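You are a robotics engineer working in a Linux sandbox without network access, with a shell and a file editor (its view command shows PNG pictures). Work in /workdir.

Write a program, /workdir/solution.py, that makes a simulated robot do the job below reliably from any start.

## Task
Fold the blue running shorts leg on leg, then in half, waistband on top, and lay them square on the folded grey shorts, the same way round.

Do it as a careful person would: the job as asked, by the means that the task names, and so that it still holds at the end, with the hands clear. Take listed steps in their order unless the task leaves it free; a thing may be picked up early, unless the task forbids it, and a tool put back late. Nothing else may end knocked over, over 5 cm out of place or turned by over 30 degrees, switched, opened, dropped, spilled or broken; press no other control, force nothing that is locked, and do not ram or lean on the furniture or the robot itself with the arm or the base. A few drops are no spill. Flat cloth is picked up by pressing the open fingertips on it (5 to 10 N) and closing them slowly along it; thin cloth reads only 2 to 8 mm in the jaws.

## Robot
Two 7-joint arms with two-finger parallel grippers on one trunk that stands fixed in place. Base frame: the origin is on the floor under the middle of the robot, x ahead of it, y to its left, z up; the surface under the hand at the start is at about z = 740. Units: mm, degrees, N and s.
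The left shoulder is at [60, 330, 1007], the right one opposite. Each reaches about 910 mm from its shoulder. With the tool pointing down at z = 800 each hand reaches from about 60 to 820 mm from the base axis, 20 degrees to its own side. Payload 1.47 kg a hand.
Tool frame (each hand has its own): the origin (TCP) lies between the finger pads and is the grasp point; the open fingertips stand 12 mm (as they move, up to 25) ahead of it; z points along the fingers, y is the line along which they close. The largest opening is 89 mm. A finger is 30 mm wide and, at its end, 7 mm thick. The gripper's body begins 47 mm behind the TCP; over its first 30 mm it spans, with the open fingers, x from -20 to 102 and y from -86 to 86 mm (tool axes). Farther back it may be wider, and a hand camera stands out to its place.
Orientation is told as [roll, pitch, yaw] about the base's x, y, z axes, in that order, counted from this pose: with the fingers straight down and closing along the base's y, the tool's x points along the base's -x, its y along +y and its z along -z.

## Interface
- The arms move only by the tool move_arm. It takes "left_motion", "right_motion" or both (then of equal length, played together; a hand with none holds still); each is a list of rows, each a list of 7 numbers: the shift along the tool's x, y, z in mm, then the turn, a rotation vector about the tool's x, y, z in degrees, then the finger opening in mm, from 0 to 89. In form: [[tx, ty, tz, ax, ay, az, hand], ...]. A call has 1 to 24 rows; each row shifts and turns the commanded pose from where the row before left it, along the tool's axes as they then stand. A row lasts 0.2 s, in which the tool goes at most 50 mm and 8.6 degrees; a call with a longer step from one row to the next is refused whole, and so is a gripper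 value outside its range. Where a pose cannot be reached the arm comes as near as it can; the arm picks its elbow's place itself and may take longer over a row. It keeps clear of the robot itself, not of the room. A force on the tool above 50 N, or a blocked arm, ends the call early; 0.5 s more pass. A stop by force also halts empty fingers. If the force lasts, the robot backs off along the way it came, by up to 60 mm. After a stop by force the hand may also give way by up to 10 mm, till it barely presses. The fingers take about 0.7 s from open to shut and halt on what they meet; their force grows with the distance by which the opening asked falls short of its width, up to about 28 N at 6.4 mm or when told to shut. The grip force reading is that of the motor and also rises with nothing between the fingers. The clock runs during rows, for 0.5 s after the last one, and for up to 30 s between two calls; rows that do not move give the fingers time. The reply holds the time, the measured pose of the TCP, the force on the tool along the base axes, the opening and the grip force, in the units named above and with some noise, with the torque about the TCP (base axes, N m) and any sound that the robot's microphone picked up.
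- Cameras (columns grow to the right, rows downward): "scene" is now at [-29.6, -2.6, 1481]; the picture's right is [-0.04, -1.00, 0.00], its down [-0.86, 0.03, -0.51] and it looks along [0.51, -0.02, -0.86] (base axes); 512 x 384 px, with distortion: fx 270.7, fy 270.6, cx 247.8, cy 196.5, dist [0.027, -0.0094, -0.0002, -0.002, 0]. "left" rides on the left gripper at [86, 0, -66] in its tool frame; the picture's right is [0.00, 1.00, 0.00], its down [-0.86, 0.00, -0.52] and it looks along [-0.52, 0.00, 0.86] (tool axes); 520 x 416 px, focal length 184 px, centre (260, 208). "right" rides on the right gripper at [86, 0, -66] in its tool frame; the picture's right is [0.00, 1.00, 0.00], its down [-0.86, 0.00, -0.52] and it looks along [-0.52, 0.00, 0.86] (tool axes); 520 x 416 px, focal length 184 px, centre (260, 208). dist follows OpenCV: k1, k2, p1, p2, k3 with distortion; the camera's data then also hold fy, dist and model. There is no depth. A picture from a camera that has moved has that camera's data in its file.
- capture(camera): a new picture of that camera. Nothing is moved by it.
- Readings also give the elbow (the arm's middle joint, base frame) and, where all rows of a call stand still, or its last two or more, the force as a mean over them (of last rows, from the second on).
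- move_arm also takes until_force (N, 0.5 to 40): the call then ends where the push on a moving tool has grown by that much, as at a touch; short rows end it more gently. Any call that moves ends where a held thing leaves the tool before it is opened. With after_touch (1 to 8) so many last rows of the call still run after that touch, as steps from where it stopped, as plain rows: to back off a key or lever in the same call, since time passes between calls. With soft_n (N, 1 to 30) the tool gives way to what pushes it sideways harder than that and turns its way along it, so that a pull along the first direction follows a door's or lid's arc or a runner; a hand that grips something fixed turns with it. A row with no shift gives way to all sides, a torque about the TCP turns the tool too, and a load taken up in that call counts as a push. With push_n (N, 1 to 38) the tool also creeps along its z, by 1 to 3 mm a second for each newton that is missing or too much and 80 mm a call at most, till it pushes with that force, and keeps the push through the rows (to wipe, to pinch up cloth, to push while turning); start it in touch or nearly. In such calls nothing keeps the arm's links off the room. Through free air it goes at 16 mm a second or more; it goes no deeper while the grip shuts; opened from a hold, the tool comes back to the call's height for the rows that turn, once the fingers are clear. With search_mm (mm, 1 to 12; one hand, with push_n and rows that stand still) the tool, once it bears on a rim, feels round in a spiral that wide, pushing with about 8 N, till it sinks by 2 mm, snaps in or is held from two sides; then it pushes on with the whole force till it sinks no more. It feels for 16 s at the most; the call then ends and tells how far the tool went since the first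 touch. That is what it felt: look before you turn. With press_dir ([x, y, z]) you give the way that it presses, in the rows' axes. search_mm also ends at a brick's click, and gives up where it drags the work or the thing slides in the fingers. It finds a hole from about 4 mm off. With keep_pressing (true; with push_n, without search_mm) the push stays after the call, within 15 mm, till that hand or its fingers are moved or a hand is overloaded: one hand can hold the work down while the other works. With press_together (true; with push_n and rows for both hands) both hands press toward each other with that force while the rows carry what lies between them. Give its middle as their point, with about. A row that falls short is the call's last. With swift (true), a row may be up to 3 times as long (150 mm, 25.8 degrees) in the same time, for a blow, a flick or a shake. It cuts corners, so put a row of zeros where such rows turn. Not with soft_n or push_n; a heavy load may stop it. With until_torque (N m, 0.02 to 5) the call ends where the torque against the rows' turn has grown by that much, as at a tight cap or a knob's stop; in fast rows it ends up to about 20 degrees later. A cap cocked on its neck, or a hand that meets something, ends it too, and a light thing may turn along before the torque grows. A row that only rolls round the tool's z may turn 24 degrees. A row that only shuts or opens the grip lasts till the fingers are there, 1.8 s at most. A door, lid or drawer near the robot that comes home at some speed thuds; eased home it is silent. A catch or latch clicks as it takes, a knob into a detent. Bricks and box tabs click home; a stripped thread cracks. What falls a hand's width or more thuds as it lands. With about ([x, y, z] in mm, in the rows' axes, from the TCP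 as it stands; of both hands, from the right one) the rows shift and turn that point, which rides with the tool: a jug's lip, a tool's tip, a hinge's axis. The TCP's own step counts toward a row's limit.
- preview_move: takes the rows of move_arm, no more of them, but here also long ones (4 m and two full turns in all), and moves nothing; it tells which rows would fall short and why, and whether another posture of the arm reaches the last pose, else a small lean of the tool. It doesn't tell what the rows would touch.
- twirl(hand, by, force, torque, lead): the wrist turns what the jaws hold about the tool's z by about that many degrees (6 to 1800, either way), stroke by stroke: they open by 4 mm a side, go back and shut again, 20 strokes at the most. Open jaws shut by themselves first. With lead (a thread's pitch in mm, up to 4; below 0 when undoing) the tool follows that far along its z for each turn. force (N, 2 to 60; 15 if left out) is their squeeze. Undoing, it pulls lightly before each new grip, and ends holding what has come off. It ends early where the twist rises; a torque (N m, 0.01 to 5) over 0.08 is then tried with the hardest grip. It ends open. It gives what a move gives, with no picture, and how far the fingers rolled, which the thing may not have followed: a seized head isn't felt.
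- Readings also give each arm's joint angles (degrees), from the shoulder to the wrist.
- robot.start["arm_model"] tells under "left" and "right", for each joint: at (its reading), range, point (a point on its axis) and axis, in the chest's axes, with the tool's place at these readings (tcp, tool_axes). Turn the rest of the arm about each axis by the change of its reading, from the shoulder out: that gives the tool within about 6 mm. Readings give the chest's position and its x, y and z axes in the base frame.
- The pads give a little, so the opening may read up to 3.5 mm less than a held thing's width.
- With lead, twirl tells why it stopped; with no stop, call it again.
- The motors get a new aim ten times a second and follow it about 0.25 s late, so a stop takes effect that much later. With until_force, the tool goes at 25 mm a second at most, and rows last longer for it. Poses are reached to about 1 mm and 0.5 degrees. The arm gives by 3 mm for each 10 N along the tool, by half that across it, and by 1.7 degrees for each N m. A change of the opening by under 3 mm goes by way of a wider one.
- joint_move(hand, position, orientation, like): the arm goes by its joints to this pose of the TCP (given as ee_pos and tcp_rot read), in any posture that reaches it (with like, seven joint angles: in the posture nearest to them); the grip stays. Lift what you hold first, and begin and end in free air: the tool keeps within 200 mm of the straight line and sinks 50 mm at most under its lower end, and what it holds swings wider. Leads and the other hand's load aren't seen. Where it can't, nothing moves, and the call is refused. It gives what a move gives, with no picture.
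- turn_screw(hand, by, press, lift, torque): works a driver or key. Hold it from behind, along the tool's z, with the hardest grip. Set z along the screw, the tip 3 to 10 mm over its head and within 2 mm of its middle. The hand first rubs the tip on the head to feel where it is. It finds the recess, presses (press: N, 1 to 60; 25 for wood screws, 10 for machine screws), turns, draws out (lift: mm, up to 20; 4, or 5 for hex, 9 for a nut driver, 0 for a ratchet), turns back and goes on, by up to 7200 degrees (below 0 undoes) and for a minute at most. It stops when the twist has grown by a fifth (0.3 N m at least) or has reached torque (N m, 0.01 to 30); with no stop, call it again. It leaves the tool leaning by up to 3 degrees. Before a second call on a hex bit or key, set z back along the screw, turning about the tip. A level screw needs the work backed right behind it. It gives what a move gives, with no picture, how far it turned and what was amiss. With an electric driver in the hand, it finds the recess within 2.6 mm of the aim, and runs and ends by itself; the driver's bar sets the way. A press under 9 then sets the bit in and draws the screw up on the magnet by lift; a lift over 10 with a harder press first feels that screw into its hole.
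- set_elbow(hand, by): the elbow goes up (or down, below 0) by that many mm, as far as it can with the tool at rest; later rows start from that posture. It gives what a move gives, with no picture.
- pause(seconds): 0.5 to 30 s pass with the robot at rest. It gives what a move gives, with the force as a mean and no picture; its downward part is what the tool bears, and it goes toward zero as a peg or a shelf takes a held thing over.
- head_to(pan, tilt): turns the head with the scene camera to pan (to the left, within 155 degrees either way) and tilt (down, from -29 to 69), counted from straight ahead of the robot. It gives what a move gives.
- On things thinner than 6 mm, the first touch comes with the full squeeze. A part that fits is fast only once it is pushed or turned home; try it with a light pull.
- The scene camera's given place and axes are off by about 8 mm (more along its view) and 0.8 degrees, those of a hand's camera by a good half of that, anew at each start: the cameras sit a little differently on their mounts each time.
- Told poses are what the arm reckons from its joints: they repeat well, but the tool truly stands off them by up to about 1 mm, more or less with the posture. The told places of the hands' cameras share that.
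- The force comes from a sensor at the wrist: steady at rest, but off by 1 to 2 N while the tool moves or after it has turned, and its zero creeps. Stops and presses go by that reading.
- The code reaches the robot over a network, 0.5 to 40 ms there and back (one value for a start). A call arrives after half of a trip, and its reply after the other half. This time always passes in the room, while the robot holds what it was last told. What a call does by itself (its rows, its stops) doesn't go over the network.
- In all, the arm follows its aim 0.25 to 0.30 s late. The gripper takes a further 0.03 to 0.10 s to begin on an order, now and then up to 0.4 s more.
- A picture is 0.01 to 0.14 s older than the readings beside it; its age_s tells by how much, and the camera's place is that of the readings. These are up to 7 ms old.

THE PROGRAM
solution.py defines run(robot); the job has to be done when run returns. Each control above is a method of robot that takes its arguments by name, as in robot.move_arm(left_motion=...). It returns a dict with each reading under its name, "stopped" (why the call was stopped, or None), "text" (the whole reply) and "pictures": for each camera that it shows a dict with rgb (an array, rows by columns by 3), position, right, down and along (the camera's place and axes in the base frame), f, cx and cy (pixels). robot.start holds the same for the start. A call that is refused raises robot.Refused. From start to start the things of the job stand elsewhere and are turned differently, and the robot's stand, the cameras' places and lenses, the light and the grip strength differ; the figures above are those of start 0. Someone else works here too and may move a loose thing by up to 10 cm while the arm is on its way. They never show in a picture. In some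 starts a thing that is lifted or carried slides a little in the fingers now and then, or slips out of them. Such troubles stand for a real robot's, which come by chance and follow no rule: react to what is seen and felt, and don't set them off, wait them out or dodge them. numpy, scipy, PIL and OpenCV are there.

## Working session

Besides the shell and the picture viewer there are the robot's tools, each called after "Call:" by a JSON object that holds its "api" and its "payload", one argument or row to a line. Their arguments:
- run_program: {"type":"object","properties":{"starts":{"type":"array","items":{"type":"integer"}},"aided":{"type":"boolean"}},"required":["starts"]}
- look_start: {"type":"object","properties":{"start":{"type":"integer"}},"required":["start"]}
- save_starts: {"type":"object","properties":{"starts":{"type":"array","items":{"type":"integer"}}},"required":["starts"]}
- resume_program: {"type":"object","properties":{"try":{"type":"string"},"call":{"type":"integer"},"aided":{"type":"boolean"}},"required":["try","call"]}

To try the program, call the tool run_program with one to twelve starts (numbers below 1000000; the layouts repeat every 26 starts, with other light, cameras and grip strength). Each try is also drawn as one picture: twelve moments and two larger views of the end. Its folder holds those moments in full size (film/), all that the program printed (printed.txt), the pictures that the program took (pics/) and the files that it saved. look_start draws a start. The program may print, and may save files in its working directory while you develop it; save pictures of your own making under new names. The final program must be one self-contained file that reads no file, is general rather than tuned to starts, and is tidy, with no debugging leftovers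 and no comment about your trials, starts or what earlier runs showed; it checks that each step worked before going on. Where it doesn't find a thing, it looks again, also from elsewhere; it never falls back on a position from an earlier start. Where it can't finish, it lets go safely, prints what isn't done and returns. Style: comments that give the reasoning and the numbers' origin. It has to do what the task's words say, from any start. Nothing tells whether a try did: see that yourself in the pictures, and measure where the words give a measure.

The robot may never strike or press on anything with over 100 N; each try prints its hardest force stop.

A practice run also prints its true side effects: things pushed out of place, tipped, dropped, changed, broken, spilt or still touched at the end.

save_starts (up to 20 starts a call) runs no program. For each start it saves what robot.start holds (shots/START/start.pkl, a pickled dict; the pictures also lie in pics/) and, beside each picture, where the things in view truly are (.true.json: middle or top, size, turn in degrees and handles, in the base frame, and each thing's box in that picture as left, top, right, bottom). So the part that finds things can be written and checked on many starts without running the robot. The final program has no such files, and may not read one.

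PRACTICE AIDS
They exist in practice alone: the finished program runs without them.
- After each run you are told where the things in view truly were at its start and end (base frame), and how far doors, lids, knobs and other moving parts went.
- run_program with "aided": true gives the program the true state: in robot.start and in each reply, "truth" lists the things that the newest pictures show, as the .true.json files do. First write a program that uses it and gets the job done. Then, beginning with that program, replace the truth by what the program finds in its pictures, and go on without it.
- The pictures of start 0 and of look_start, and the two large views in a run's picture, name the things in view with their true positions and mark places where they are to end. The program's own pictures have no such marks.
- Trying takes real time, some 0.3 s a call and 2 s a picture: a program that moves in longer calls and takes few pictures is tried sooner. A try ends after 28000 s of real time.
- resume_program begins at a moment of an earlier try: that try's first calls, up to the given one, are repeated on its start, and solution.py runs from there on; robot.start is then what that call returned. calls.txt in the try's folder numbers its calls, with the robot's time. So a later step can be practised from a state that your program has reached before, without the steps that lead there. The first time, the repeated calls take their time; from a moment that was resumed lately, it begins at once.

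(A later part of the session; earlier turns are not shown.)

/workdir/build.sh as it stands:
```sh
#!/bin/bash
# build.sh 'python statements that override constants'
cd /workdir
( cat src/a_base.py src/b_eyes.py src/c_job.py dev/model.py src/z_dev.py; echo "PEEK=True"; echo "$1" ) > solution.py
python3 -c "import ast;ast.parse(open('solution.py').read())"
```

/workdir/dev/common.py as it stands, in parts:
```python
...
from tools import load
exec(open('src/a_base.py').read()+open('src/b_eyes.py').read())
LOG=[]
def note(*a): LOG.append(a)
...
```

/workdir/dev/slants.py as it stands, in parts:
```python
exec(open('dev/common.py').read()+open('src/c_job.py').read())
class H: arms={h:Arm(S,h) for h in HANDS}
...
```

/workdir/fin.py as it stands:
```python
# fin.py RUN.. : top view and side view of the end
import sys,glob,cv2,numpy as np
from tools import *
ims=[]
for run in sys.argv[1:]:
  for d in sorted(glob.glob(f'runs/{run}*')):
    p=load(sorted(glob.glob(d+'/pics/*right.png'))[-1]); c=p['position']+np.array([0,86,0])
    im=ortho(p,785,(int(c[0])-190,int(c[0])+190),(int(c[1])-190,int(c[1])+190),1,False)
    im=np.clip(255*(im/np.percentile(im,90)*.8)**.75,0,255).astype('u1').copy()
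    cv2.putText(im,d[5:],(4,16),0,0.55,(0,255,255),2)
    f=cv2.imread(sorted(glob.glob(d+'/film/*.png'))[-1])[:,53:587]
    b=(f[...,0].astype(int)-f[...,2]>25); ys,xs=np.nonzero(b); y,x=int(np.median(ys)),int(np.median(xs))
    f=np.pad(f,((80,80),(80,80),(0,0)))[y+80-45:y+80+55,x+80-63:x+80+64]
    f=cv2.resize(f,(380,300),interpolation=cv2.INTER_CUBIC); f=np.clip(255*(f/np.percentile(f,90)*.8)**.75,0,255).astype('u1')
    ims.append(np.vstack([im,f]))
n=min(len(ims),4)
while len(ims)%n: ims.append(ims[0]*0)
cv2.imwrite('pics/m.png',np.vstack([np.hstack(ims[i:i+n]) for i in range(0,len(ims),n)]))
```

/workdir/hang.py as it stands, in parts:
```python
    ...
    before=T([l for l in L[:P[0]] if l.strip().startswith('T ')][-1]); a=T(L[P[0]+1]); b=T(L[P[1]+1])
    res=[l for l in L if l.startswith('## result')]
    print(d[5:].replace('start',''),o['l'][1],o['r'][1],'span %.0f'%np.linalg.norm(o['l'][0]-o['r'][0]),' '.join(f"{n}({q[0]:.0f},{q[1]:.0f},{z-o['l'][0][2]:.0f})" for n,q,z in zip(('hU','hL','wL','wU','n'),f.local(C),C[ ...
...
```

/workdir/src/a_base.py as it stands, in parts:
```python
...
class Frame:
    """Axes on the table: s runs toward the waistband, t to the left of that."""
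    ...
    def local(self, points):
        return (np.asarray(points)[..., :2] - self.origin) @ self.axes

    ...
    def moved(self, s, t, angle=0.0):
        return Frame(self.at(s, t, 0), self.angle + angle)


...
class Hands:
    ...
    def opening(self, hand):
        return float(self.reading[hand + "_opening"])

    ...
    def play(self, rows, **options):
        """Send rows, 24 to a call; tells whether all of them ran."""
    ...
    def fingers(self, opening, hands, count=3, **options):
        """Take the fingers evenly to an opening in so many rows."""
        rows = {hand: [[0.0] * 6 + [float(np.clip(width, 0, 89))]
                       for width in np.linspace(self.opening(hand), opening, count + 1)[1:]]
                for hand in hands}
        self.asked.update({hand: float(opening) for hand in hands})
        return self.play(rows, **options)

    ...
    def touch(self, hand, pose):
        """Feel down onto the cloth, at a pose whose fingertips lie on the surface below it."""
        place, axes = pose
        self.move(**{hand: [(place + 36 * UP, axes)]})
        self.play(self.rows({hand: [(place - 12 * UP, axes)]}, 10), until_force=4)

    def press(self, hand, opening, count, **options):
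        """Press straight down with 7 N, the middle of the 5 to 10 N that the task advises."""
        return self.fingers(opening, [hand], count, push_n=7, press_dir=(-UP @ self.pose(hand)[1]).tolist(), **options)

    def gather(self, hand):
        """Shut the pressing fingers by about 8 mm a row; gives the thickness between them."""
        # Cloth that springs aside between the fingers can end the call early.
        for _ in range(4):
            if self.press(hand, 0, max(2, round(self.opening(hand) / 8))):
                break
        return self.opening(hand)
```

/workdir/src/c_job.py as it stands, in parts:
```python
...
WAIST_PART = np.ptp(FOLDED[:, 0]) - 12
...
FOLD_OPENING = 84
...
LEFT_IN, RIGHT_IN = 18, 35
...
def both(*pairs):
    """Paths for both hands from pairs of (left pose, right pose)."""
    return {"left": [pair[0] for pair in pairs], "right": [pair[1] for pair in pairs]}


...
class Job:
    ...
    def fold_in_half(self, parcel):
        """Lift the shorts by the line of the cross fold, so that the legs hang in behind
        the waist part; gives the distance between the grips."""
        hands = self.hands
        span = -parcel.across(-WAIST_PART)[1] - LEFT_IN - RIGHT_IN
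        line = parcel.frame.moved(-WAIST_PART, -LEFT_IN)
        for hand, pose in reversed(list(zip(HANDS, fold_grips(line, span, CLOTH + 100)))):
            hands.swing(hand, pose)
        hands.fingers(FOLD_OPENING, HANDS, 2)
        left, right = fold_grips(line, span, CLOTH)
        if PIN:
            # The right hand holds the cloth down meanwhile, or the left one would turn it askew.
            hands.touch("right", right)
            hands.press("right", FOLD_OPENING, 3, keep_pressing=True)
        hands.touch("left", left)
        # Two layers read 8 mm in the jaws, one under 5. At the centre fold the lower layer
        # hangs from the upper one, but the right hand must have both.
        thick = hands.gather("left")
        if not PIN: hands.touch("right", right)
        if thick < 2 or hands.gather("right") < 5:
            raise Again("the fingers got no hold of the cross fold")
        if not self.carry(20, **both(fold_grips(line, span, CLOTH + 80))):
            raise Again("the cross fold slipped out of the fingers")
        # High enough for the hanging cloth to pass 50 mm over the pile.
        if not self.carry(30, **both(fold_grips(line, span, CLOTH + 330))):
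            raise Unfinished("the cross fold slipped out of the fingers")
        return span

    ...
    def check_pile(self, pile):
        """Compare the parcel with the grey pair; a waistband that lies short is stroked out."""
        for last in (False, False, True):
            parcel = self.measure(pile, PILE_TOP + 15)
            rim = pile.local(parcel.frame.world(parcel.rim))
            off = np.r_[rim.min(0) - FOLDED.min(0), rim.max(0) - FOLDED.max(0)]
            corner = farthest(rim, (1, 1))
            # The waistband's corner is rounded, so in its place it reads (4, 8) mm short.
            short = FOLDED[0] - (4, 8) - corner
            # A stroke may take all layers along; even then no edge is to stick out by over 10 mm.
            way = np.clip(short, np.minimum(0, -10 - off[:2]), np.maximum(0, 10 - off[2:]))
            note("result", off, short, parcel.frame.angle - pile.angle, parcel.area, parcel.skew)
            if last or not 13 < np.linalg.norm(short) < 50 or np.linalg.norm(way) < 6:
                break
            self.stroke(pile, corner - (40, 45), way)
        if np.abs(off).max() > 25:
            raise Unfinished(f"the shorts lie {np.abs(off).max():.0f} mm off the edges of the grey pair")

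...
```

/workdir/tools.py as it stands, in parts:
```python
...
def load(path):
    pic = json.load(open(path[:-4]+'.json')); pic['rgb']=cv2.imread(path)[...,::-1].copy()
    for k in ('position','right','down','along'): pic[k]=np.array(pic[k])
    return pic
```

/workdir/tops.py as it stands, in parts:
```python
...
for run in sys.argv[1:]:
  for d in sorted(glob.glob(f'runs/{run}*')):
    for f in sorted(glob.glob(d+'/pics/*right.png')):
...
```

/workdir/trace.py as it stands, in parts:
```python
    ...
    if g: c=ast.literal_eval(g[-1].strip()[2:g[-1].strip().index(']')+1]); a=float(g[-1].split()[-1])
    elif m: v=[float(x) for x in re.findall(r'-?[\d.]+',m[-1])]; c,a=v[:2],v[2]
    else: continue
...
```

Call:
{"api": "run_program", "payload": {
  "starts": [288,314,340,279,305,284,298,293,286,294,291,276],
  "aided": true
}}

```text
start 288: the program ran to its end; ended at 131 s after 70 calls; force stops 0; side effects: none; picture: runs/029_start288/film.png
truly, at the start (base frame, mm): blue running shorts middle [503.0, 10.0, 743.0], its own corners (two of the hem, then the upper outer ends) [[254.0, 319.0, 746.0], [276.0, -315.0, 746.0], [751.0, -180.0, 747.0], [737.0, 212.0, 751.0]], the middle of its top edge [745.0, 18.0, 742.0], 100% lying open; folded grey shorts middle [557.0, -519.0, 764.0], turned -102.0 degrees; folded black shorts middle [553.0, -512.0, 748.0], turned -105.0 degrees
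truly, at the end (base frame, mm): blue running shorts middle [544.0, -498.0, 781.0], its own corners (two of the hem, then the upper outer ends) [[544.0, -687.0, 768.0], [585.0, -678.0, 777.0], [696.0, -565.0, 777.0], [681.0, -579.0, 783.0]], the middle of its top edge [717.0, -397.0, 795.0], 32% lying open; folded grey shorts middle [557.0, -519.0, 764.0], turned -102.0 degrees; folded black shorts middle [553.0, -512.0, 748.0], turned -105.0 degrees
result [ -4. -12.   6.   5.] [  2. -15.] 5.55 76140.0 1.12

start 314: the program ran to its end; ended at 131 s after 70 calls; force stops 0; side effects: none; picture: runs/029_start314/film.png
truly, at the start (base frame, mm): blue running shorts middle [503.0, 10.0, 743.0], its own corners (two of the hem, then the upper outer ends) [[254.0, 319.0, 746.0], [276.0, -315.0, 746.0], [751.0, -180.0, 747.0], [737.0, 212.0, 751.0]], the middle of its top edge [745.0, 18.0, 742.0], 100% lying open
truly, at the end (base frame, mm): blue running shorts middle [544.0, -498.0, 781.0], its own corners (two of the hem, then the upper outer ends) [[586.0, -673.0, 771.0], [596.0, -675.0, 780.0], [683.0, -577.0, 776.0], [670.0, -584.0, 790.0]], the middle of its top edge [715.0, -402.0, 794.0], 31% lying open; folded grey shorts middle [557.0, -519.0, 764.0], turned -102.0 degrees; folded black shorts middle [553.0, -512.0, 748.0], turned -105.0 degrees
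result [-4. -2. -6. -5.] [ 4. -7.] 1.5 72696.0 1.5

start 340: the program ran to its end; ended at 152 s after 80 calls; force stops 0; side effects: none; picture: runs/029_start340/film.png
truly, at the start (base frame, mm): blue running shorts middle [503.0, 10.0, 743.0], its own corners (two of the hem, then the upper outer ends) [[254.0, 319.0, 746.0], [276.0, -315.0, 746.0], [751.0, -180.0, 747.0], [737.0, 212.0, 751.0]], the middle of its top edge [745.0, 18.0, 742.0], 100% lying open
truly, at the end (base frame, mm): blue running shorts middle [546.0, -499.0, 782.0], its own corners (two of the hem, then the upper outer ends) [[546.0, -655.0, 773.0], [581.0, -690.0, 770.0], [692.0, -579.0, 779.0], [680.0, -580.0, 789.0]], the middle of its top edge [721.0, -389.0, 780.0], 32% lying open; folded grey shorts middle [557.0, -519.0, 764.0], turned -102.0 degrees; folded black shorts middle [553.0, -512.0, 748.0], turned -105.0 degrees
result [-2. -4.  4.  1.] [  4. -13.] 4.23 74688.0 0.43
result [-2. -4.  4. -1.] [-0. -7.] 3.63 74580.0 1.39

start 279: the program ran to its end; ended at 137 s after 70 calls; force stops 0; side effects: none; picture: runs/029_start279/film.png
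truly, at the start (base frame, mm): blue running shorts middle [503.0, -90.0, 743.0], its own corners (two of the hem, then the upper outer ends) [[254.0, 219.0, 746.0], [276.0, -415.0, 746.0], [751.0, -280.0, 747.0], [737.0, 112.0, 751.0]], the middle of its top edge [745.0, -82.0, 742.0], 100% lying open; folded grey shorts middle [518.0, -612.0, 764.0], turned -84.0 degrees; folded black shorts middle [511.0, -607.0, 748.0], turned -86.0 degrees
truly, at the end (base frame, mm): blue running shorts middle [506.0, -593.0, 781.0], its own corners (two of the hem, then the upper outer ends) [[596.0, -760.0, 770.0], [623.0, -734.0, 770.0], [663.0, -623.0, 773.0], [654.0, -633.0, 788.0]], the middle of its top edge [630.0, -446.0, 794.0], 32% lying open; folded grey shorts middle [518.0, -612.0, 764.0], turned -84.0 degrees; folded black shorts middle [511.0, -607.0, 748.0], turned -86.0 degrees
result [ 6.  0.  0. -1.] [  2. -11.] 3.8 73836.0 1.68

start 305: the program ran to its end; ended at 128 s after 70 calls; force stops 0; side effects: none; picture: runs/029_start305/film.png
truly, at the start (base frame, mm): blue running shorts middle [503.0, -90.0, 743.0], its own corners (two of the hem, then the upper outer ends) [[254.0, 219.0, 746.0], [276.0, -415.0, 746.0], [751.0, -280.0, 747.0], [737.0, 112.0, 751.0]], the middle of its top edge [745.0, -82.0, 742.0], 100% lying open
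truly, at the end (base frame, mm): blue running shorts middle [502.0, -593.0, 781.0], its own corners (two of the hem, then the upper outer ends) [[589.0, -762.0, 771.0], [618.0, -735.0, 770.0], [656.0, -628.0, 774.0], [654.0, -632.0, 788.0]], the middle of its top edge [631.0, -445.0, 790.0], 32% lying open; folded grey shorts middle [518.0, -612.0, 764.0], turned -84.0 degrees; folded black shorts middle [511.0, -607.0, 748.0], turned -86.0 degrees
result [ 4.  0.  0. -1.] [ 2. -5.] 1.65 73216.0 0.44

start 284: the program ran to its end; ended at 145 s after 70 calls; force stops 0; side effects: none; picture: runs/029_start284/film.png
truly, at the start (base frame, mm): blue running shorts middle [503.0, -40.0, 743.0], its own corners (two of the hem, then the upper outer ends) [[254.0, 269.0, 746.0], [276.0, -365.0, 746.0], [751.0, -230.0, 747.0], [737.0, 162.0, 751.0]], the middle of its top edge [745.0, -32.0, 742.0], 100% lying open
truly, at the end (base frame, mm): blue running shorts middle [471.0, -558.0, 781.0], its own corners (two of the hem, then the upper outer ends) [[532.0, -720.0, 773.0], [560.0, -719.0, 785.0], [616.0, -624.0, 775.0], [613.0, -620.0, 790.0]], the middle of its top edge [624.0, -437.0, 791.0], 30% lying open; folded grey shorts middle [483.0, -581.0, 764.0], turned -94.0 degrees; folded black shorts middle [478.0, -575.0, 748.0], turned -96.0 degrees
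result [-0. 12. -2.  5.] [ 4. -9.] 1.77 71916.0 -0.03

start 298: the program ran to its end; ended at 129 s after 70 calls; force stops 0; side effects: none; picture: runs/029_start298/film.png
truly, at the start (base frame, mm): blue running shorts middle [503.0, 10.0, 743.0], its own corners (two of the hem, then the upper outer ends) [[254.0, 319.0, 746.0], [276.0, -315.0, 746.0], [751.0, -180.0, 747.0], [737.0, 212.0, 751.0]], the middle of its top edge [745.0, 18.0, 742.0], 100% lying open; folded grey shorts middle [554.0, -519.0, 764.0], turned -93.0 degrees; folded black shorts middle [548.0, -513.0, 748.0], turned -95.0 degrees
truly, at the end (base frame, mm): blue running shorts middle [539.0, -506.0, 781.0], its own corners (two of the hem, then the upper outer ends) [[582.0, -682.0, 762.0], [610.0, -678.0, 773.0], [691.0, -567.0, 773.0], [685.0, -565.0, 792.0]], the middle of its top edge [695.0, -380.0, 790.0], 32% lying open; folded grey shorts middle [553.0, -519.0, 764.0], turned -93.0 degrees; folded black shorts middle [548.0, -513.0, 748.0], turned -95.0 degrees
result [-0. -6.  0. -3.] [ 0. -3.] 1.32 74228.0 0.1

start 293: the program ran to its end; ended at 162 s after 90 calls; force stops 0; side effects: none; picture: runs/029_start293/film.png
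truly, at the start (base frame, mm): blue running shorts middle [503.0, 10.0, 743.0], its own corners (two of the hem, then the upper outer ends) [[254.0, 319.0, 746.0], [276.0, -315.0, 746.0], [751.0, -180.0, 747.0], [737.0, 212.0, 751.0]], the middle of its top edge [745.0, 18.0, 742.0], 100% lying open; folded grey shorts middle [459.0, -537.0, 764.0], turned -106.0 degrees; folded black shorts middle [455.0, -530.0, 748.0], turned -109.0 degrees
truly, at the end (base frame, mm): blue running shorts middle [451.0, -515.0, 782.0], its own corners (two of the hem, then the upper outer ends) [[457.0, -701.0, 772.0], [500.0, -692.0, 772.0], [594.0, -595.0, 775.0], [578.0, -609.0, 783.0]], the middle of its top edge [627.0, -429.0, 791.0], 33% lying open; folded grey shorts middle [459.0, -537.0, 764.0], turned -106.0 degrees; folded black shorts middle [455.0, -530.0, 748.0], turned -109.0 degrees
result [-2. -2.  6.  7.] [ -0. -15.] 4.97 77468.0 1.54
result [-2. -2.  6.  5.] [  2. -15.] 4.31 77296.0 0.4
result [-2. -2.  6.  3.] [  0. -11.] 4.21 77432.0 0.99

start 286: the program ran to its end; ended at 163 s after 90 calls; force stops 0; side effects: none; picture: runs/029_start286/film.png
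truly, at the start (base frame, mm): blue running shorts middle [503.0, 10.0, 743.0], its own corners (two of the hem, then the upper outer ends) [[254.0, 319.0, 746.0], [276.0, -315.0, 746.0], [751.0, -180.0, 747.0], [737.0, 213.0, 751.0]], the middle of its top edge [745.0, 18.0, 742.0], 100% lying open
truly, at the end (base frame, mm): blue running shorts middle [436.0, -510.0, 782.0], its own corners (two of the hem, then the upper outer ends) [[448.0, -661.0, 773.0], [482.0, -688.0, 773.0], [575.0, -594.0, 775.0], [564.0, -602.0, 786.0]], the middle of its top edge [611.0, -419.0, 787.0], 31% lying open; folded grey shorts middle [442.0, -531.0, 764.0], turned -106.0 degrees; folded black shorts middle [437.0, -524.0, 748.0], turned -108.0 degrees
result [-4. 10.  6.  5.] [  2. -15.] 4.44 74004.0 0.51
result [-4. 10.  6.  3.] [  4. -15.] 3.84 73664.0 0.32
result [-2.  8.  6. -1.] [-0. -9.] 2.4 73816.0 -0.38

start 294: the program ran to its end; ended at 139 s after 70 calls; force stops 0; side effects: none; picture: runs/029_start294/film.png
truly, at the start (base frame, mm): blue running shorts middle [503.0, 110.0, 743.0], its own corners (two of the hem, then the upper outer ends) [[254.0, 419.0, 746.0], [276.0, -215.0, 746.0], [751.0, -80.0, 747.0], [737.0, 312.0, 751.0]], the middle of its top edge [745.0, 118.0, 742.0], 100% lying open; folded grey shorts middle [408.0, -393.0, 764.0], turned -90.0 degrees; folded black shorts middle [402.0, -387.0, 748.0], turned -93.0 degrees
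truly, at the end (base frame, mm): blue running shorts middle [392.0, -376.0, 782.0], its own corners (two of the hem, then the upper outer ends) [[469.0, -545.0, 774.0], [476.0, -533.0, 784.0], [535.0, -438.0, 774.0], [530.0, -443.0, 794.0]], the middle of its top edge [541.0, -256.0, 794.0], 30% lying open; folded grey shorts middle [408.0, -393.0, 764.0], turned -90.0 degrees; folded black shorts middle [402.0, -387.0, 748.0], turned -93.0 degrees
result [-2.  4. -2.  3.] [-2.  5.] 0.0 71524.0 2.43

start 291: the program ran to its end; ended at 132 s after 71 calls; force stops 0; side effects: none; picture: runs/029_start291/film.png
truly, at the start (base frame, mm): blue running shorts middle [503.0, -40.0, 743.0], its own corners (two of the hem, then the upper outer ends) [[254.0, 269.0, 746.0], [276.0, -365.0, 746.0], [751.0, -230.0, 747.0], [737.0, 162.0, 751.0]], the middle of its top edge [745.0, -32.0, 742.0], 100% lying open; folded grey shorts middle [425.0, -569.0, 764.0], turned -75.0 degrees
truly, at the end (base frame, mm): blue running shorts middle [414.0, -557.0, 781.0], its own corners (two of the hem, then the upper outer ends) [[526.0, -702.0, 775.0], [532.0, -704.0, 792.0], [568.0, -573.0, 774.0], [568.0, -578.0, 787.0]], the middle of its top edge [524.0, -395.0, 790.0], 31% lying open; folded grey shorts middle [425.0, -569.0, 764.0], turned -75.0 degrees; folded black shorts middle [418.0, -565.0, 748.0], turned -78.0 degrees
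result [ 8. -2.  6.  9.] [-10.   1.] 0.01 72080.0 1.11

start 276: the program ran to its end; ended at 156 s after 80 calls; force stops 0; side effects: none; picture: runs/029_start276/film.png
truly, at the start (base frame, mm): blue running shorts middle [503.0, 10.0, 743.0], its own corners (two of the hem, then the upper outer ends) [[254.0, 319.0, 746.0], [276.0, -315.0, 746.0], [751.0, -180.0, 747.0], [737.0, 212.0, 751.0]], the middle of its top edge [745.0, 18.0, 742.0], 100% lying open; folded grey shorts middle [496.0, -515.0, 764.0], turned -98.0 degrees; folded black shorts middle [490.0, -509.0, 748.0], turned -101.0 degrees
truly, at the end (base frame, mm): blue running shorts middle [487.0, -494.0, 781.0], its own corners (two of the hem, then the upper outer ends) [[536.0, -681.0, 766.0], [561.0, -664.0, 774.0], [624.0, -561.0, 774.0], [620.0, -572.0, 783.0]], the middle of its top edge [644.0, -385.0, 785.0], 32% lying open; folded grey shorts middle [496.0, -515.0, 764.0], turned -98.0 degrees; folded black shorts middle [490.0, -509.0, 748.0], turned -101.0 degrees
result [ 6.  2. -2.  5.] [  8. -15.] 4.11 73772.0 2.95
result [ 6. -0. -0. -1.] [ 4. -7.] 2.62 73812.0 0.66
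```

```bash
cd /workdir; python3 hang.py 029; grep -h "## lay" runs/029*/log.txt | tr '\n' ' '; python3 fin.py 029
```

```text
029_276 6.7 10.9 span 226 hU(-38,-277,-180) hL(-1,-268,-197) wL(-10,-155,-238) wU(29,-163,-231) n(46,15,-218) pull n [-42   3] wU [-30   6] hU [39 -3] |  [ 8. -15.
029_279 7.8 11.5 span 224 hU(-48,-274,-177) hL(-13,-267,-196) wL(-6,-165,-242) wU(24,-165,-233) n(49,-1,-226) pull n [-36   2] wU [-28   3] hU [37 -2] |  [ 2. -11.
029_284 6.4 11.2 span 217 hU(-50,-259,-173) hL(-19,-264,-196) wL(-11,-163,-240) wU(15,-158,-233) n(53,-7,-227) pull n [-39   2] wU [-29   4] hU [40 -4] |  [ 4. -9.
029_286 7.6 10.4 span 216 hU(-72,-251,-164) hL(-15,-269,-195) wL(-12,-152,-248) wU(21,-158,-235) n(27,18,-231) pull n [-38   4] wU [-29   3] hU [34  1] |  [ 2. -15.
029_288 8.4 8.0 span 229 hU(-31,-268,-164) hL(6,-268,-183) wL(21,-145,-249) wU(45,-165,-232) n(46,18,-230) pull n [-36   0] wU [-29   1] hU [44 -2] |  [ 2. -15.
029_291 9.9 9.9 span 225 hU(-13,-276,-173) hL(19,-287,-177) wL(13,-165,-241) wU(39,-166,-230) n(63,5,-223) pull n [-38   4] wU [-29   5] hU [39 -6] |  [-10. 1.
029_293 11.6 10.0 span 225 hU(-13,-271,-179) hL(24,-263,-192) wL(16,-148,-248) wU(47,-174,-226) n(49,13,-227) pull n [-38   5] wU [-26   5] hU [34 -1] |  [ -0. -15.
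029_294 6.5 8.8 span 212 hU(-38,-270,-177) hL(-4,-273,-184) wL(-3,-175,-237) wU(39,-170,-223) n(57,-9,-225) pull n [-35  -5] wU [-33  -5] hU [ 45 -12] |  [-2. 5.
029_298 7.6 10.0 span 226 hU(-31,-279,-168) hL(5,-283,-178) wL(-11,-172,-241) wU(25,-169,-232) n(36,0,-231) pull n [-35   0] wU [-28  -1] hU [44 -8] |  [ 0. -3.
029_305 9.6 11.6 span 220 hU(-27,-274,-177) hL(8,-260,-196) wL(-1,-160,-240) wU(32,-164,-234) n(42,16,-229) pull n [-37   3] wU [-28   3] hU [40 -3] |  [ 2. -5.
029_314 8.4 7.6 span 209 hU(-58,-272,-174) hL(-4,-279,-180) wL(-14,-170,-237) wU(31,-178,-222) n(31,-4,-231) pull n [-41  -1] wU [-34   2] hU [45 -6] |  [ 4. -7.
029_340 6.4 10.3 span 218 hU(-83,-259,-160) hL(-28,-291,-179) wL(21,-163,-245) wU(41,-172,-228) n(44,12,-228) pull n [-34   4] wU [-29   0] hU [36  1] |  [ 4. -13.
## lay 16 [0, 0, 0, 0, 0, 0, 0] ## lay 21 [0, 0, 0, 0, 0, 0, 0] ## lay 21 [0, 0, 0, 0, 0, 0, 0] ## lay 18 [0, 0, 0, 0, 0, 0, 0] ## lay 30 [0, 0, 0, 0, 0, 0, 0] ## lay 0 [0, 0, 0, 0, 0, 0, 0] ## lay 22 [0, 0, 0, 0, 0, 0, 0] ## lay 0 [0, 0, 0, 0, 0, 0, 0] ## lay 20 [0, 0, 0, 0, 0, 0, 0] ## lay 22 [0, 0, 0, 0, 0, 0, 0] ## lay 28 [0, 0, 0, 0, 0, 0, 0] ## lay 29 [0, 0, 0, 0, 0, 0, 0] 
```

View /workdir/pics/m.png

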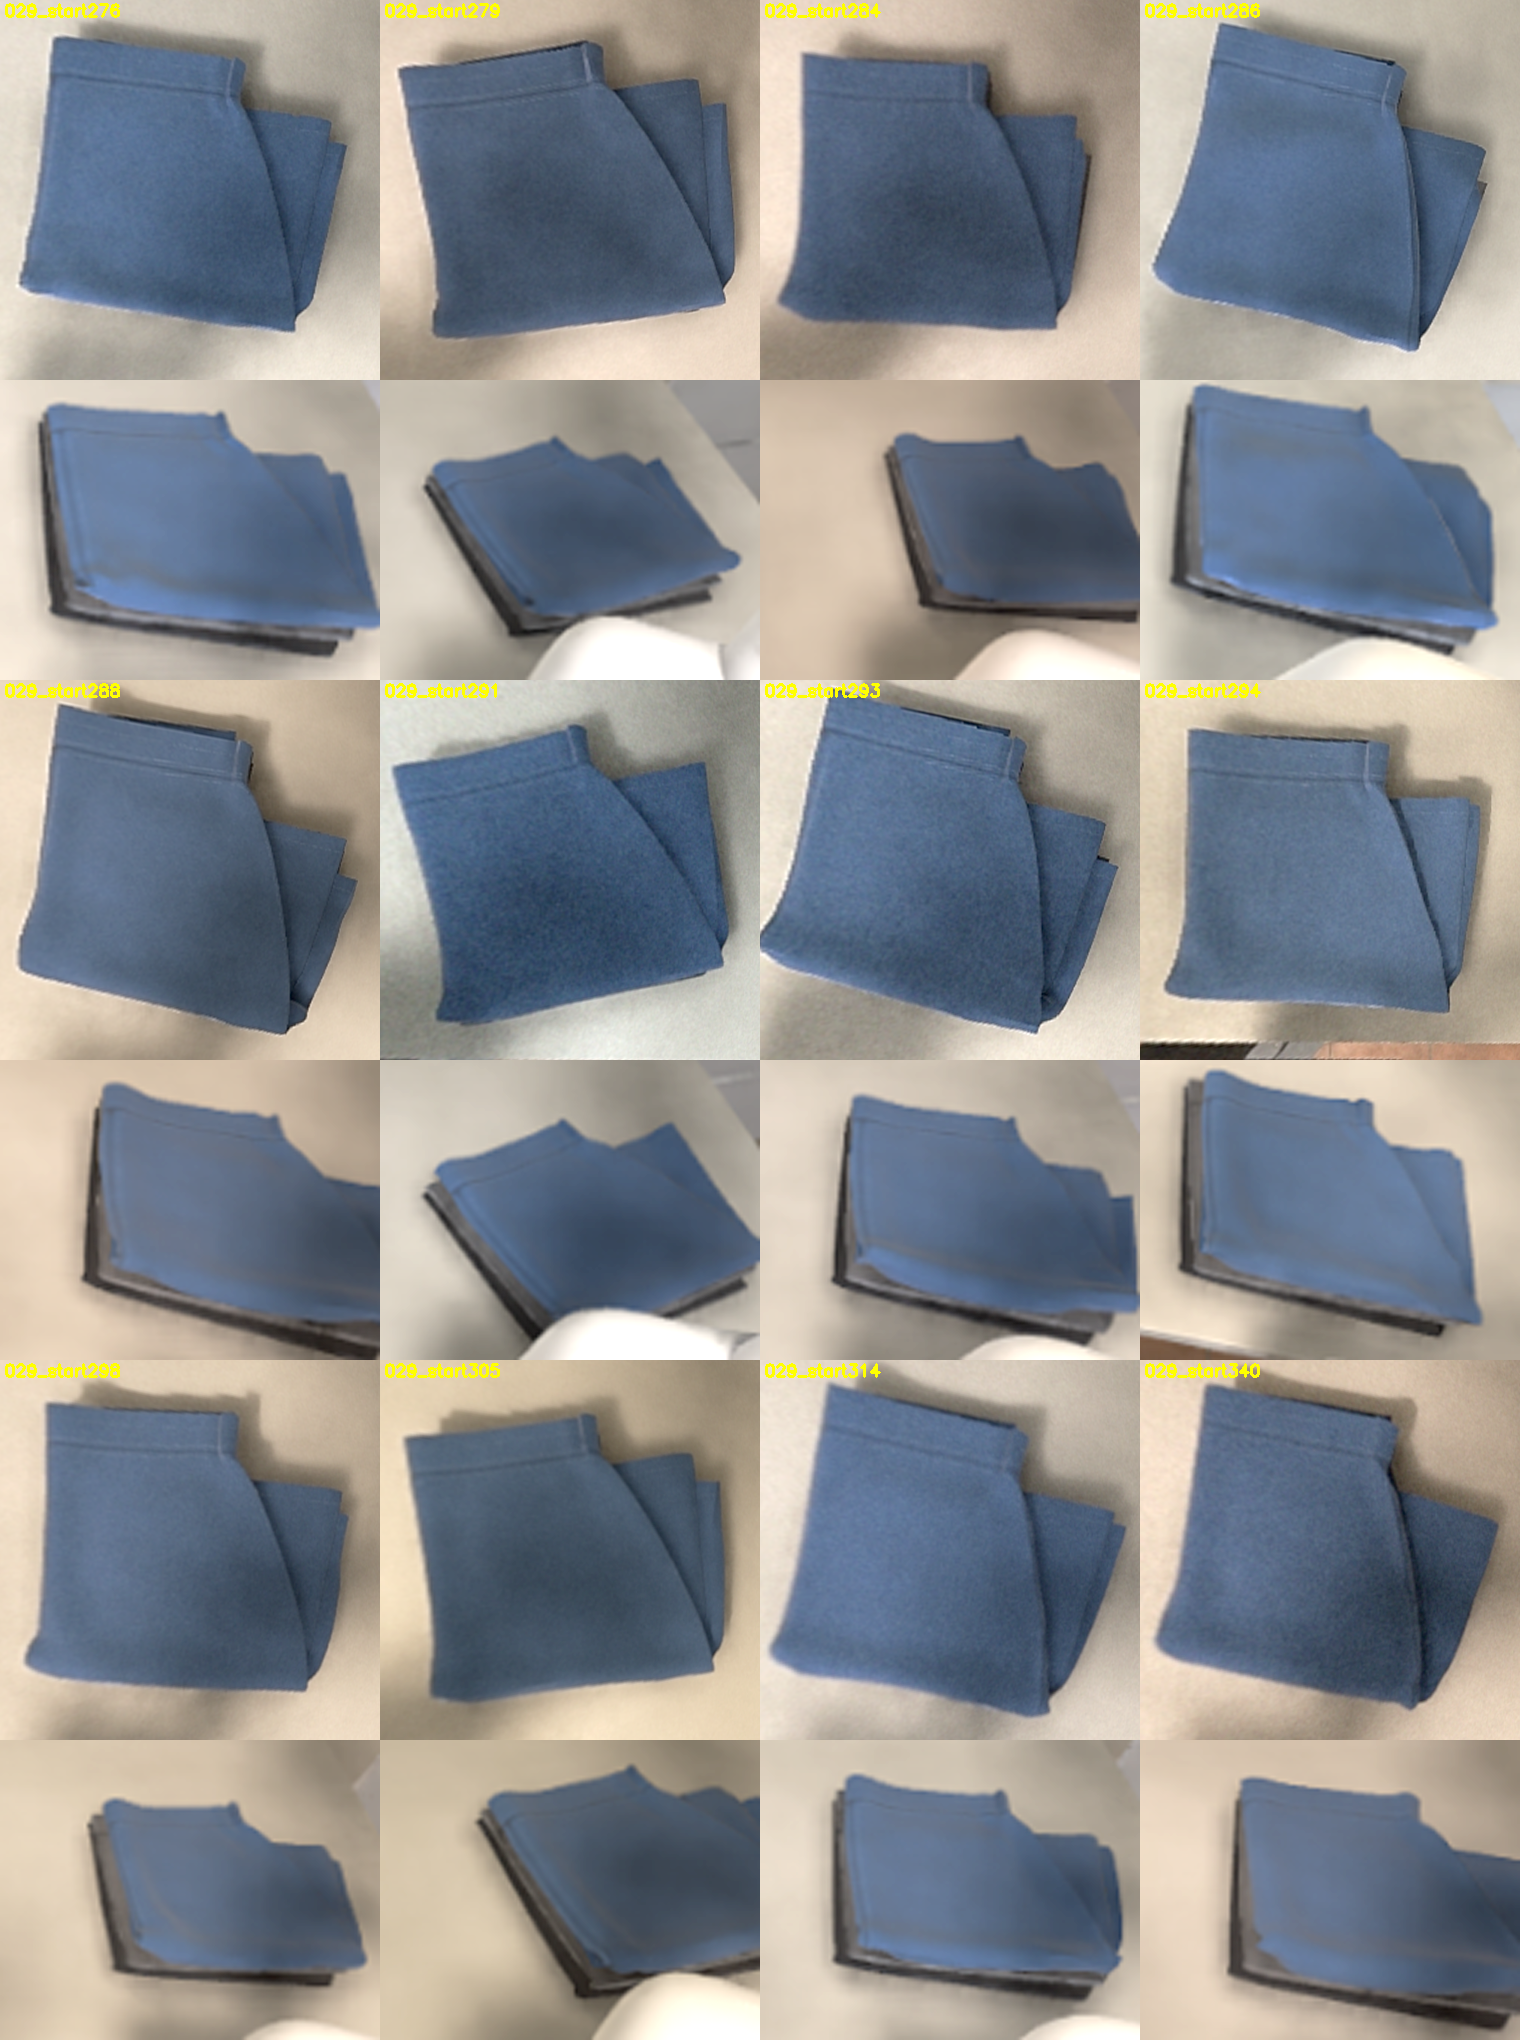

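```bash
cd /workdir && cat > ends.py <<'E'
# ends.py RUN.. : true corners at the end in the grey pair's frame (aided runs)
import re,sys,glob,numpy as np,ast
exec(open('src/a_base.py').read())
np.set_printoptions(precision=0,suppress=True,linewidth=200)
for run in sys.argv[1:]:
  A=[]
  for d in sorted(glob.glob(f'runs/{run}*')):
    L=open(d+'/log.txt').read().split('\n')
    k=[i for i,l in enumerate(L) if l.startswith('## result')]
    if not k or d[-3:] in ('262','265'): continue
    g=[l.strip() for l in L if l.strip().startswith('G ')][-1]; G=Frame(ast.literal_eval(g[2:g.index(']')+1]),float(g.split()[-1]))
    l=[l for l in L[:k[0]] if l.strip().startswith('T ')][-1]
    C=np.array(eval(l.strip()[2:l.strip().index(']]')+2])+[eval(l.split('neck')[1])]); q=G.local(C)
    r=[float(x) for x in re.findall(r'-?[\d.]+',L[k[0]][9:])]
    A.append(np.r_[q.ravel(),int(l.split('top')[1].split()[0])-772,r[:4],r[6]*10,r[8]*10])
    if len(sys.argv)==2: print(d[5:].replace('start',''),A[-1])
  print(run,'      hemU      hemL      wL        wU       neck    top   off  angle*10 skew*10'); print('mean',np.mean(A,0)); print('sd  ',np.std(A,0))
E
python3 ends.py 023 024 029; python3 ends.py 029 | head -12
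```

```text
023       hemU      hemL      wL        wU       neck    top   off  angle*10 skew*10
mean [  61. -144.   79. -139.  135.  -30.  125.  -50.  130.  138.   32.    0.    2.   -1.   -6.    9.    8.]
sd   [ 9.  6.  8.  8.  2.  8.  5.  6.  4.  7.  2.  4.  6.  2.  3. 14.  8.]
024       hemU      hemL      wL        wU       neck    top   off  angle*10 skew*10
mean [  60. -140.   81. -136.  126.  -34.  123.  -42.  124.  144.   36.   -1.    5.   -4.   -0.   11.   10.]
sd   [ 7. 10.  9. 10. 10.  9.  6.  6.  7.  6.  3.  4.  6.  4.  2. 21. 18.]
029       hemU      hemL      wL        wU       neck    top   off  angle*10 skew*10
mean [  49. -150.   75. -143.  139.  -30.  132.  -36.  131.  151.   35.    0.    0.    1.    2.   28.   11.]
sd   [16. 12. 11. 10.  6.  9.  4.  6.  4.  6.  5.  4.  6.  4.  4. 19.  9.]
029_276 [  63. -158.   85. -139.  133.  -27.  130.  -33.  123.  155.   31.    6.    2.   -2.    5.   41.   30.]
029_279 [  62. -155.   92. -132.  143.  -26.  133.  -35.  129.  153.   31.    6.    0.    0.   -1.   38.   17.]
029_284 [  59. -135.   86. -132.  136.  -34.  132.  -30.  131.  153.   35.   -0.   12.   -2.    5.   18.   -0.]
029_286 [  41. -122.   81. -139.  145.  -22.  135.  -28.  128.  160.   32.   -4.   10.    6.    5.   44.    5.]
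029_288 [  22. -167.   60. -150.  146.  -16.  134.  -33.  131.  153.   42.   -4.  -12.    6.    5.   56.   11.]
029_291 [  63. -155.   68. -158.  137.  -41.  136.  -46.  141.  142.   34.    8.   -2.    6.    9.    0.   11.]
029_293 [  43. -157.   82. -137.  145.  -18.  134.  -34.  131.  153.   42.   -2.   -2.    6.    7.   50.   15.]
029_294 [  61. -152.   68. -140.  127.  -45.  122.  -50.  133.  137.   37.   -2.    4.   -2.    3.    0.   24.]
029_298 [  37. -161.   65. -156.  140.  -41.  134.  -39.  135.  146.   33.   -0.   -6.    0.   -3.   13.    1.]
029_305 [  55. -157.   87. -133.  136.  -30.  133.  -34.  130.  154.   34.    4.    0.    0.   -1.   16.    4.]
029_314 [  60. -145.   71. -144.  135.  -31.  124.  -40.  130.  147.   30.   -4.   -2.   -6.   -5.   15.   15.]
029_340 [  18. -135.   59. -162.  144.  -30.  131.  -31.  132.  159.   44.   -2.   -4.    4.    1.   42.    4.]
```

```bash
cd /workdir && cat > dev/edit.py <<'E'
def edit(p,pairs):
    s=open(p).read()
    for a,b in pairs:
        if isinstance(a,tuple):
            i=s.index(a[0]); j=s.index(a[1],i); s=s[:i]+b+s[j:]
        else:
            assert s.count(a)==1,(a,s.count(a)); s=s.replace(a,b)
    open(p,'w').write(s)
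E
python3 - <<'E'
exec(open('dev/edit.py').read())
edit('src/c_job.py',[
('''        line = parcel.frame.moved(-WAIST_PART, -LEFT_IN)
''','''        # The left fingers close first and gather 6 mm more of the waist part than the
        # right ones; turning the line by 1.5 degrees makes up for that.
        line = parcel.frame.moved(-WAIST_PART, -LEFT_IN, 1.5)
'''),
(('''        if PIN:''','''        if thick < 2'''),'''        # The right hand holds the cloth down meanwhile, or the left one would draw it from under it.
        hands.touch("right", right)
        hands.press("right", FOLD_OPENING, 3, keep_pressing=True)
        hands.touch("left", left)
        # Two layers read 8 mm in the jaws, one under 5. At the centre fold the lower layer
        # hangs from the upper one, but the right hand must have both.
'''),
('if thick < 2 or','if hands.gather("left") < 2 or'),
('it reads (4, 8) mm short','it reads 4 mm short'),
('FOLDED[0] - (4, 8) - corner','FOLDED[0] - 4 - corner'),
('not 13 < np.linalg.norm(short) < 50','not 16 < np.linalg.norm(short) < 50'),
])
E
python3 - <<'E'
import json,glob
for d in ['024_start262','029_start288','029_start314','024_start268','029_start294','024_start263','024_start264','024_start266','024_start269','024_start270','024_start271','024_start273','024_start274','024_start272']:
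    print(d,int(d[9:])%26,json.load(open(f'/workdir/runs/{d}/pics/000_left.json'))['position'])
E
ls runs/029_start288
```

```text
024_start262 2 [333.7, 192.3, 1074.2]
029_start288 2 [391.0, 240.9, 1057.9]
029_start314 2 [339.3, 180.1, 1142.0]
024_start268 8 [300.2, 253.1, 1140.4]
029_start294 8 [383.8, 344.3, 1100.7]
024_start263 3 [350.9, 149.2, 1127.5]
024_start264 4 [347.4, 162.6, 1136.4]
024_start266 6 [340.3, 177.8, 1074.3]
024_start269 9 [357.5, 251.6, 1061.5]
024_start270 10 [326.4, 209.2, 1141.5]
024_start271 11 [412.3, 360.7, 1049.1]
024_start273 13 [321.0, 221.3, 1114.3]
024_start274 14 [356.0, 297.5, 1072.7]
024_start272 12 [386.0, 249.8, 1079.2]
calls.txt
film
film.png
log.txt
pics
printed.txt
solution.py
```

```bash
cd /workdir && cat > dev/inject.py <<'E'
CASES={351:('legs','right',1),347:('legs','right',4),340:('legs','left',1),358:('legs','left',4),326:('late','right',2),412:('lift','right',1),321:('lift','left',1),356:('look',),386:('hang','right',1),300:('none',)}
_carry=Job.carry; _open=find_open; _pile=find_pile
def _run2(robot):
    x=robot.start['pictures']['left']['position'][0]; case=CASES[min(CASES,key=lambda k:abs(k-x))]; print('case',case)
    done=[]
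    def carry(self,step,**paths):
        n=len(paths.get('left',[])); z=paths['left'][-1][0][2] if n else 0; lean=abs(self.hands.reading['left_tcp_rot'][1])>45
        hit={'legs':n==4 and step==30,'late':n==4 and step==25 and not lean,'lift':lean and step==20 and n==1,'hang':lean and step==30 and n==1}.get(case[0])
        if hit and not done:
            done.append(1); _carry(self,step,**{h:p[:case[2]] for h,p in paths.items()})
            self.hands.fingers(45,[case[1]],2); self.robot.pause(seconds=1); self.hands.play({case[1]:[[0,0,-20,0,0,0,45.]]}); self.hands.fingers(0,[case[1]],3)
            note('slipped',self.hands.opening(case[1])); return False
        return _carry(self,step,**paths)
    Job.carry=carry
    if case[0]=='look':
        c=[0,0]
        def fo(v): c[0]+=1; return _open(v) if c[0]>2 else None
        def fp(v,near=None): c[1]+=1; return _pile(v,near) if c[1]>2 else None
        globals().update(find_open=fo,find_pile=fp)
    _run1(robot)
_run1=_run; _run=_run2
E
./build.sh "PEEK=False
$(cat dev/inject.py)"
```

```text
(no output)
```

Call:
{"api": "run_program", "payload": {
  "starts": [263,264,266,269,270,271,273,274,272],
  "aided": true
}}

```text
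start 263: the program ran to its end; ended at 75 s after 45 calls; force stops 0; side effects: none; picture: runs/030_start263/film.png
truly, at the start (base frame, mm): blue running shorts middle [503.0, 10.0, 743.0], its own corners (two of the hem, then the upper outer ends) [[254.0, 319.0, 746.0], [276.0, -315.0, 746.0], [751.0, -180.0, 747.0], [737.0, 212.0, 751.0]], the middle of its top edge [745.0, 18.0, 742.0], 100% lying open; folded grey shorts middle [484.0, -513.0, 764.0], turned -77.0 degrees
truly, at the end (base frame, mm): blue running shorts middle [519.0, 114.0, 744.0], its own corners (two of the hem, then the upper outer ends) [[319.0, 439.0, 742.0], [289.0, -211.0, 744.0], [762.0, -68.0, 745.0], [735.0, 316.0, 750.0]], the middle of its top edge [750.0, 131.0, 742.0], 96% lying open; folded grey shorts middle [484.0, -513.0, 764.0], turned -77.0 degrees; folded black shorts middle [477.0, -509.0, 748.0], turned -80.0 degrees
case ('legs', 'right', 1)
Once more, as a corner slipped out of the fingers.
The shorts are not folded and stacked as asked: the blue shorts don't lie open and flat in view.

start 264: the program ran to its end; ended at 87 s after 45 calls; force stops 0; side effects: none; picture: runs/030_start264/film.png
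truly, at the start (base frame, mm): blue running shorts middle [503.0, 10.0, 743.0], its own corners (two of the hem, then the upper outer ends) [[254.0, 319.0, 746.0], [276.0, -315.0, 746.0], [751.0, -180.0, 747.0], [737.0, 212.0, 751.0]], the middle of its top edge [745.0, 18.0, 742.0], 100% lying open; folded grey shorts middle [442.0, -521.0, 764.0], turned -75.0 degrees; folded black shorts middle [435.0, -517.0, 748.0], turned -78.0 degrees
truly, at the end (base frame, mm): blue running shorts middle [531.0, 71.0, 747.0], its own corners (two of the hem, then the upper outer ends) [[330.0, 41.0, 746.0], [290.0, -200.0, 744.0], [764.0, -59.0, 745.0], [725.0, 325.0, 750.0]], the middle of its top edge [752.0, 140.0, 742.0], 68% lying open; folded grey shorts middle [442.0, -521.0, 764.0], turned -75.0 degrees; folded black shorts middle [435.0, -517.0, 748.0], turned -78.0 degrees
case ('legs', 'right', 4)
Once more, as a corner slipped out of the fingers.
The shorts are not folded and stacked as asked: the blue shorts don't lie open and flat in view.

start 266: the program ran to its end; ended at 157 s after 108 calls; force stops 0; side effects: none; picture: runs/030_start266/film.png
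truly, at the start (base frame, mm): blue running shorts middle [503.0, 10.0, 743.0], its own corners (two of the hem, then the upper outer ends) [[254.0, 319.0, 746.0], [276.0, -315.0, 746.0], [751.0, -180.0, 747.0], [737.0, 212.0, 751.0]], the middle of its top edge [745.0, 18.0, 742.0], 100% lying open; folded grey shorts middle [523.0, -526.0, 764.0], turned -91.0 degrees; folded black shorts middle [517.0, -520.0, 748.0], turned -94.0 degrees
truly, at the end (base frame, mm): blue running shorts middle [486.0, 129.0, 743.0], its own corners (two of the hem, then the upper outer ends) [[224.0, 416.0, 747.0], [290.0, -213.0, 742.0], [751.0, -35.0, 745.0], [692.0, 347.0, 751.0]], the middle of its top edge [722.0, 162.0, 742.0], 100% lying open; folded grey shorts middle [523.0, -526.0, 764.0], turned -91.0 degrees; folded black shorts middle [517.0, -520.0, 748.0], turned -94.0 degrees
case ('legs', 'left', 1)
Once more, as a corner slipped out of the fingers.
Once more, as the right hand got no hold of its corner.
The shorts are not folded and stacked as asked: the right hand got no hold of its corner.

start 269: the program ran to its end; ended at 77 s after 45 calls; force stops 0; side effects: none; picture: runs/030_start269/film.png
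truly, at the start (base frame, mm): blue running shorts middle [503.0, 10.0, 743.0], its own corners (two of the hem, then the upper outer ends) [[254.0, 319.0, 746.0], [276.0, -315.0, 746.0], [751.0, -180.0, 747.0], [737.0, 212.0, 751.0]], the middle of its top edge [745.0, 18.0, 742.0], 100% lying open; folded grey shorts middle [533.0, -504.0, 764.0], turned -78.0 degrees
truly, at the end (base frame, mm): blue running shorts middle [482.0, 93.0, 747.0], its own corners (two of the hem, then the upper outer ends) [[280.0, 430.0, 742.0], [287.0, -207.0, 743.0], [752.0, -54.0, 745.0], [616.0, 99.0, 761.0]], the middle of its top edge [675.0, 50.0, 761.0], 73% lying open; folded grey shorts middle [533.0, -504.0, 764.0], turned -78.0 degrees; folded black shorts middle [526.0, -500.0, 748.0], turned -81.0 degrees
case ('legs', 'left', 4)
Once more, as a corner slipped out of the fingers.
The shorts are not folded and stacked as asked: the blue shorts don't lie open and flat in view.

start 270: the program ran to its end; ended at 135 s after 75 calls; force stops 0; side effects: none; picture: runs/030_start270/film.png
truly, at the start (base frame, mm): blue running shorts middle [503.0, 10.0, 743.0], its own corners (two of the hem, then the upper outer ends) [[254.0, 319.0, 746.0], [276.0, -315.0, 746.0], [751.0, -180.0, 747.0], [737.0, 212.0, 751.0]], the middle of its top edge [745.0, 18.0, 742.0], 100% lying open; folded grey shorts middle [398.0, -505.0, 764.0], turned -94.0 degrees; folded black shorts middle [393.0, -499.0, 748.0], turned -96.0 degrees
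truly, at the end (base frame, mm): blue running shorts middle [384.0, -482.0, 784.0], its own corners (two of the hem, then the upper outer ends) [[436.0, -549.0, 774.0], [473.0, -642.0, 769.0], [517.0, -560.0, 776.0], [517.0, -547.0, 809.0]], the middle of its top edge [537.0, -374.0, 789.0], 28% lying open; folded grey shorts middle [398.0, -505.0, 764.0], turned -94.0 degrees; folded black shorts middle [393.0, -499.0, 748.0], turned -96.0 degrees
case ('late', 'right', 2)
result [-2. 24. -6. -1.] [ 2. 11.] -0.77 67192.0 0.43

start 271: the program ran to its end; ended at 159 s after 91 calls; force stops 0; side effects: none; picture: runs/030_start271/film.png
truly, at the start (base frame, mm): blue running shorts middle [503.0, 110.0, 743.0], its own corners (two of the hem, then the upper outer ends) [[254.0, 419.0, 746.0], [276.0, -215.0, 746.0], [751.0, -80.0, 747.0], [737.0, 312.0, 751.0]], the middle of its top edge [745.0, 118.0, 742.0], 100% lying open; folded grey shorts middle [494.0, -437.0, 764.0], turned -73.0 degrees
truly, at the end (base frame, mm): blue running shorts middle [499.0, -24.0, 750.0], its own corners (two of the hem, then the upper outer ends) [[354.0, -207.0, 755.0], [350.0, -193.0, 741.0], [686.0, -72.0, 744.0], [681.0, -82.0, 755.0]], the middle of its top edge [684.0, 103.0, 763.0], 38% lying open; folded grey shorts middle [494.0, -437.0, 764.0], turned -73.0 degrees; folded black shorts middle [486.0, -433.0, 748.0], turned -76.0 degrees
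case ('lift', 'right', 1)
Once more, as the cross fold slipped out of the fingers.
Once more, as the legs don't lie neatly on each other.
The shorts are not folded and stacked as asked: the legs don't lie neatly on each other.

start 273: the program ran to its end; ended at 148 s after 91 calls; force stops 0; side effects: none; picture: runs/030_start273/film.png
truly, at the start (base frame, mm): blue running shorts middle [503.0, 10.0, 743.0], its own corners (two of the hem, then the upper outer ends) [[254.0, 319.0, 746.0], [276.0, -315.0, 746.0], [751.0, -180.0, 747.0], [737.0, 212.0, 751.0]], the middle of its top edge [745.0, 18.0, 742.0], 100% lying open; folded grey shorts middle [434.0, -533.0, 764.0], turned -92.0 degrees; folded black shorts middle [428.0, -527.0, 748.0], turned -95.0 degrees
truly, at the end (base frame, mm): blue running shorts middle [504.0, -42.0, 750.0], its own corners (two of the hem, then the upper outer ends) [[354.0, -223.0, 751.0], [341.0, -201.0, 742.0], [696.0, -85.0, 742.0], [694.0, -89.0, 754.0]], the middle of its top edge [682.0, 96.0, 762.0], 38% lying open; folded grey shorts middle [434.0, -533.0, 764.0], turned -92.0 degrees; folded black shorts middle [428.0, -527.0, 748.0], turned -95.0 degrees
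case ('lift', 'left', 1)
Once more, as the cross fold slipped out of the fingers.
Once more, as the legs don't lie neatly on each other.
The shorts are not folded and stacked as asked: the legs don't lie neatly on each other.

start 274: the program ran to its end; ended at 137 s after 78 calls; force stops 0; side effects: none; picture: runs/030_start274/film.png
truly, at the start (base frame, mm): blue running shorts middle [503.0, 60.0, 743.0], its own corners (two of the hem, then the upper outer ends) [[254.0, 369.0, 746.0], [276.0, -265.0, 746.0], [751.0, -130.0, 747.0], [737.0, 262.0, 751.0]], the middle of its top edge [745.0, 68.0, 742.0], 100% lying open; folded grey shorts middle [495.0, -484.0, 764.0], turned -85.0 degrees; folded black shorts middle [488.0, -479.0, 748.0], turned -87.0 degrees
truly, at the end (base frame, mm): blue running shorts middle [475.0, -470.0, 783.0], its own corners (two of the hem, then the upper outer ends) [[568.0, -614.0, 773.0], [591.0, -607.0, 772.0], [623.0, -519.0, 775.0], [620.0, -521.0, 792.0]], the middle of its top edge [612.0, -334.0, 790.0], 30% lying open; folded grey shorts middle [495.0, -484.0, 764.0], turned -85.0 degrees; folded black shorts middle [488.0, -479.0, 748.0], turned -87.0 degrees
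case ('look',)
result [-6.  8. -6.  5.] [4. 9.] -1.98 72116.0 0.12

start 272: the program ran to its end; ended at 125 s after 67 calls; force stops 0; side effects: none; picture: runs/030_start272/film.png
truly, at the start (base frame, mm): blue running shorts middle [503.0, 10.0, 743.0], its own corners (two of the hem, then the upper outer ends) [[254.0, 319.0, 746.0], [276.0, -315.0, 746.0], [751.0, -180.0, 747.0], [737.0, 212.0, 751.0]], the middle of its top edge [745.0, 18.0, 742.0], 100% lying open
truly, at the end (base frame, mm): blue running shorts middle [504.0, 88.0, 766.0], its own corners (two of the hem, then the upper outer ends) [[422.0, 97.0, 741.0], [424.0, 113.0, 741.0], [457.0, 205.0, 752.0], [492.0, 121.0, 741.0]], the middle of its top edge [566.0, 107.0, 741.0], 18% lying open; folded grey shorts middle [554.0, -519.0, 764.0], turned -93.0 degrees; folded black shorts middle [548.0, -513.0, 748.0], turned -95.0 degrees
case ('hang', 'right', 1)
The shorts are not folded and stacked as asked: the cross fold slipped out of the fingers.
```

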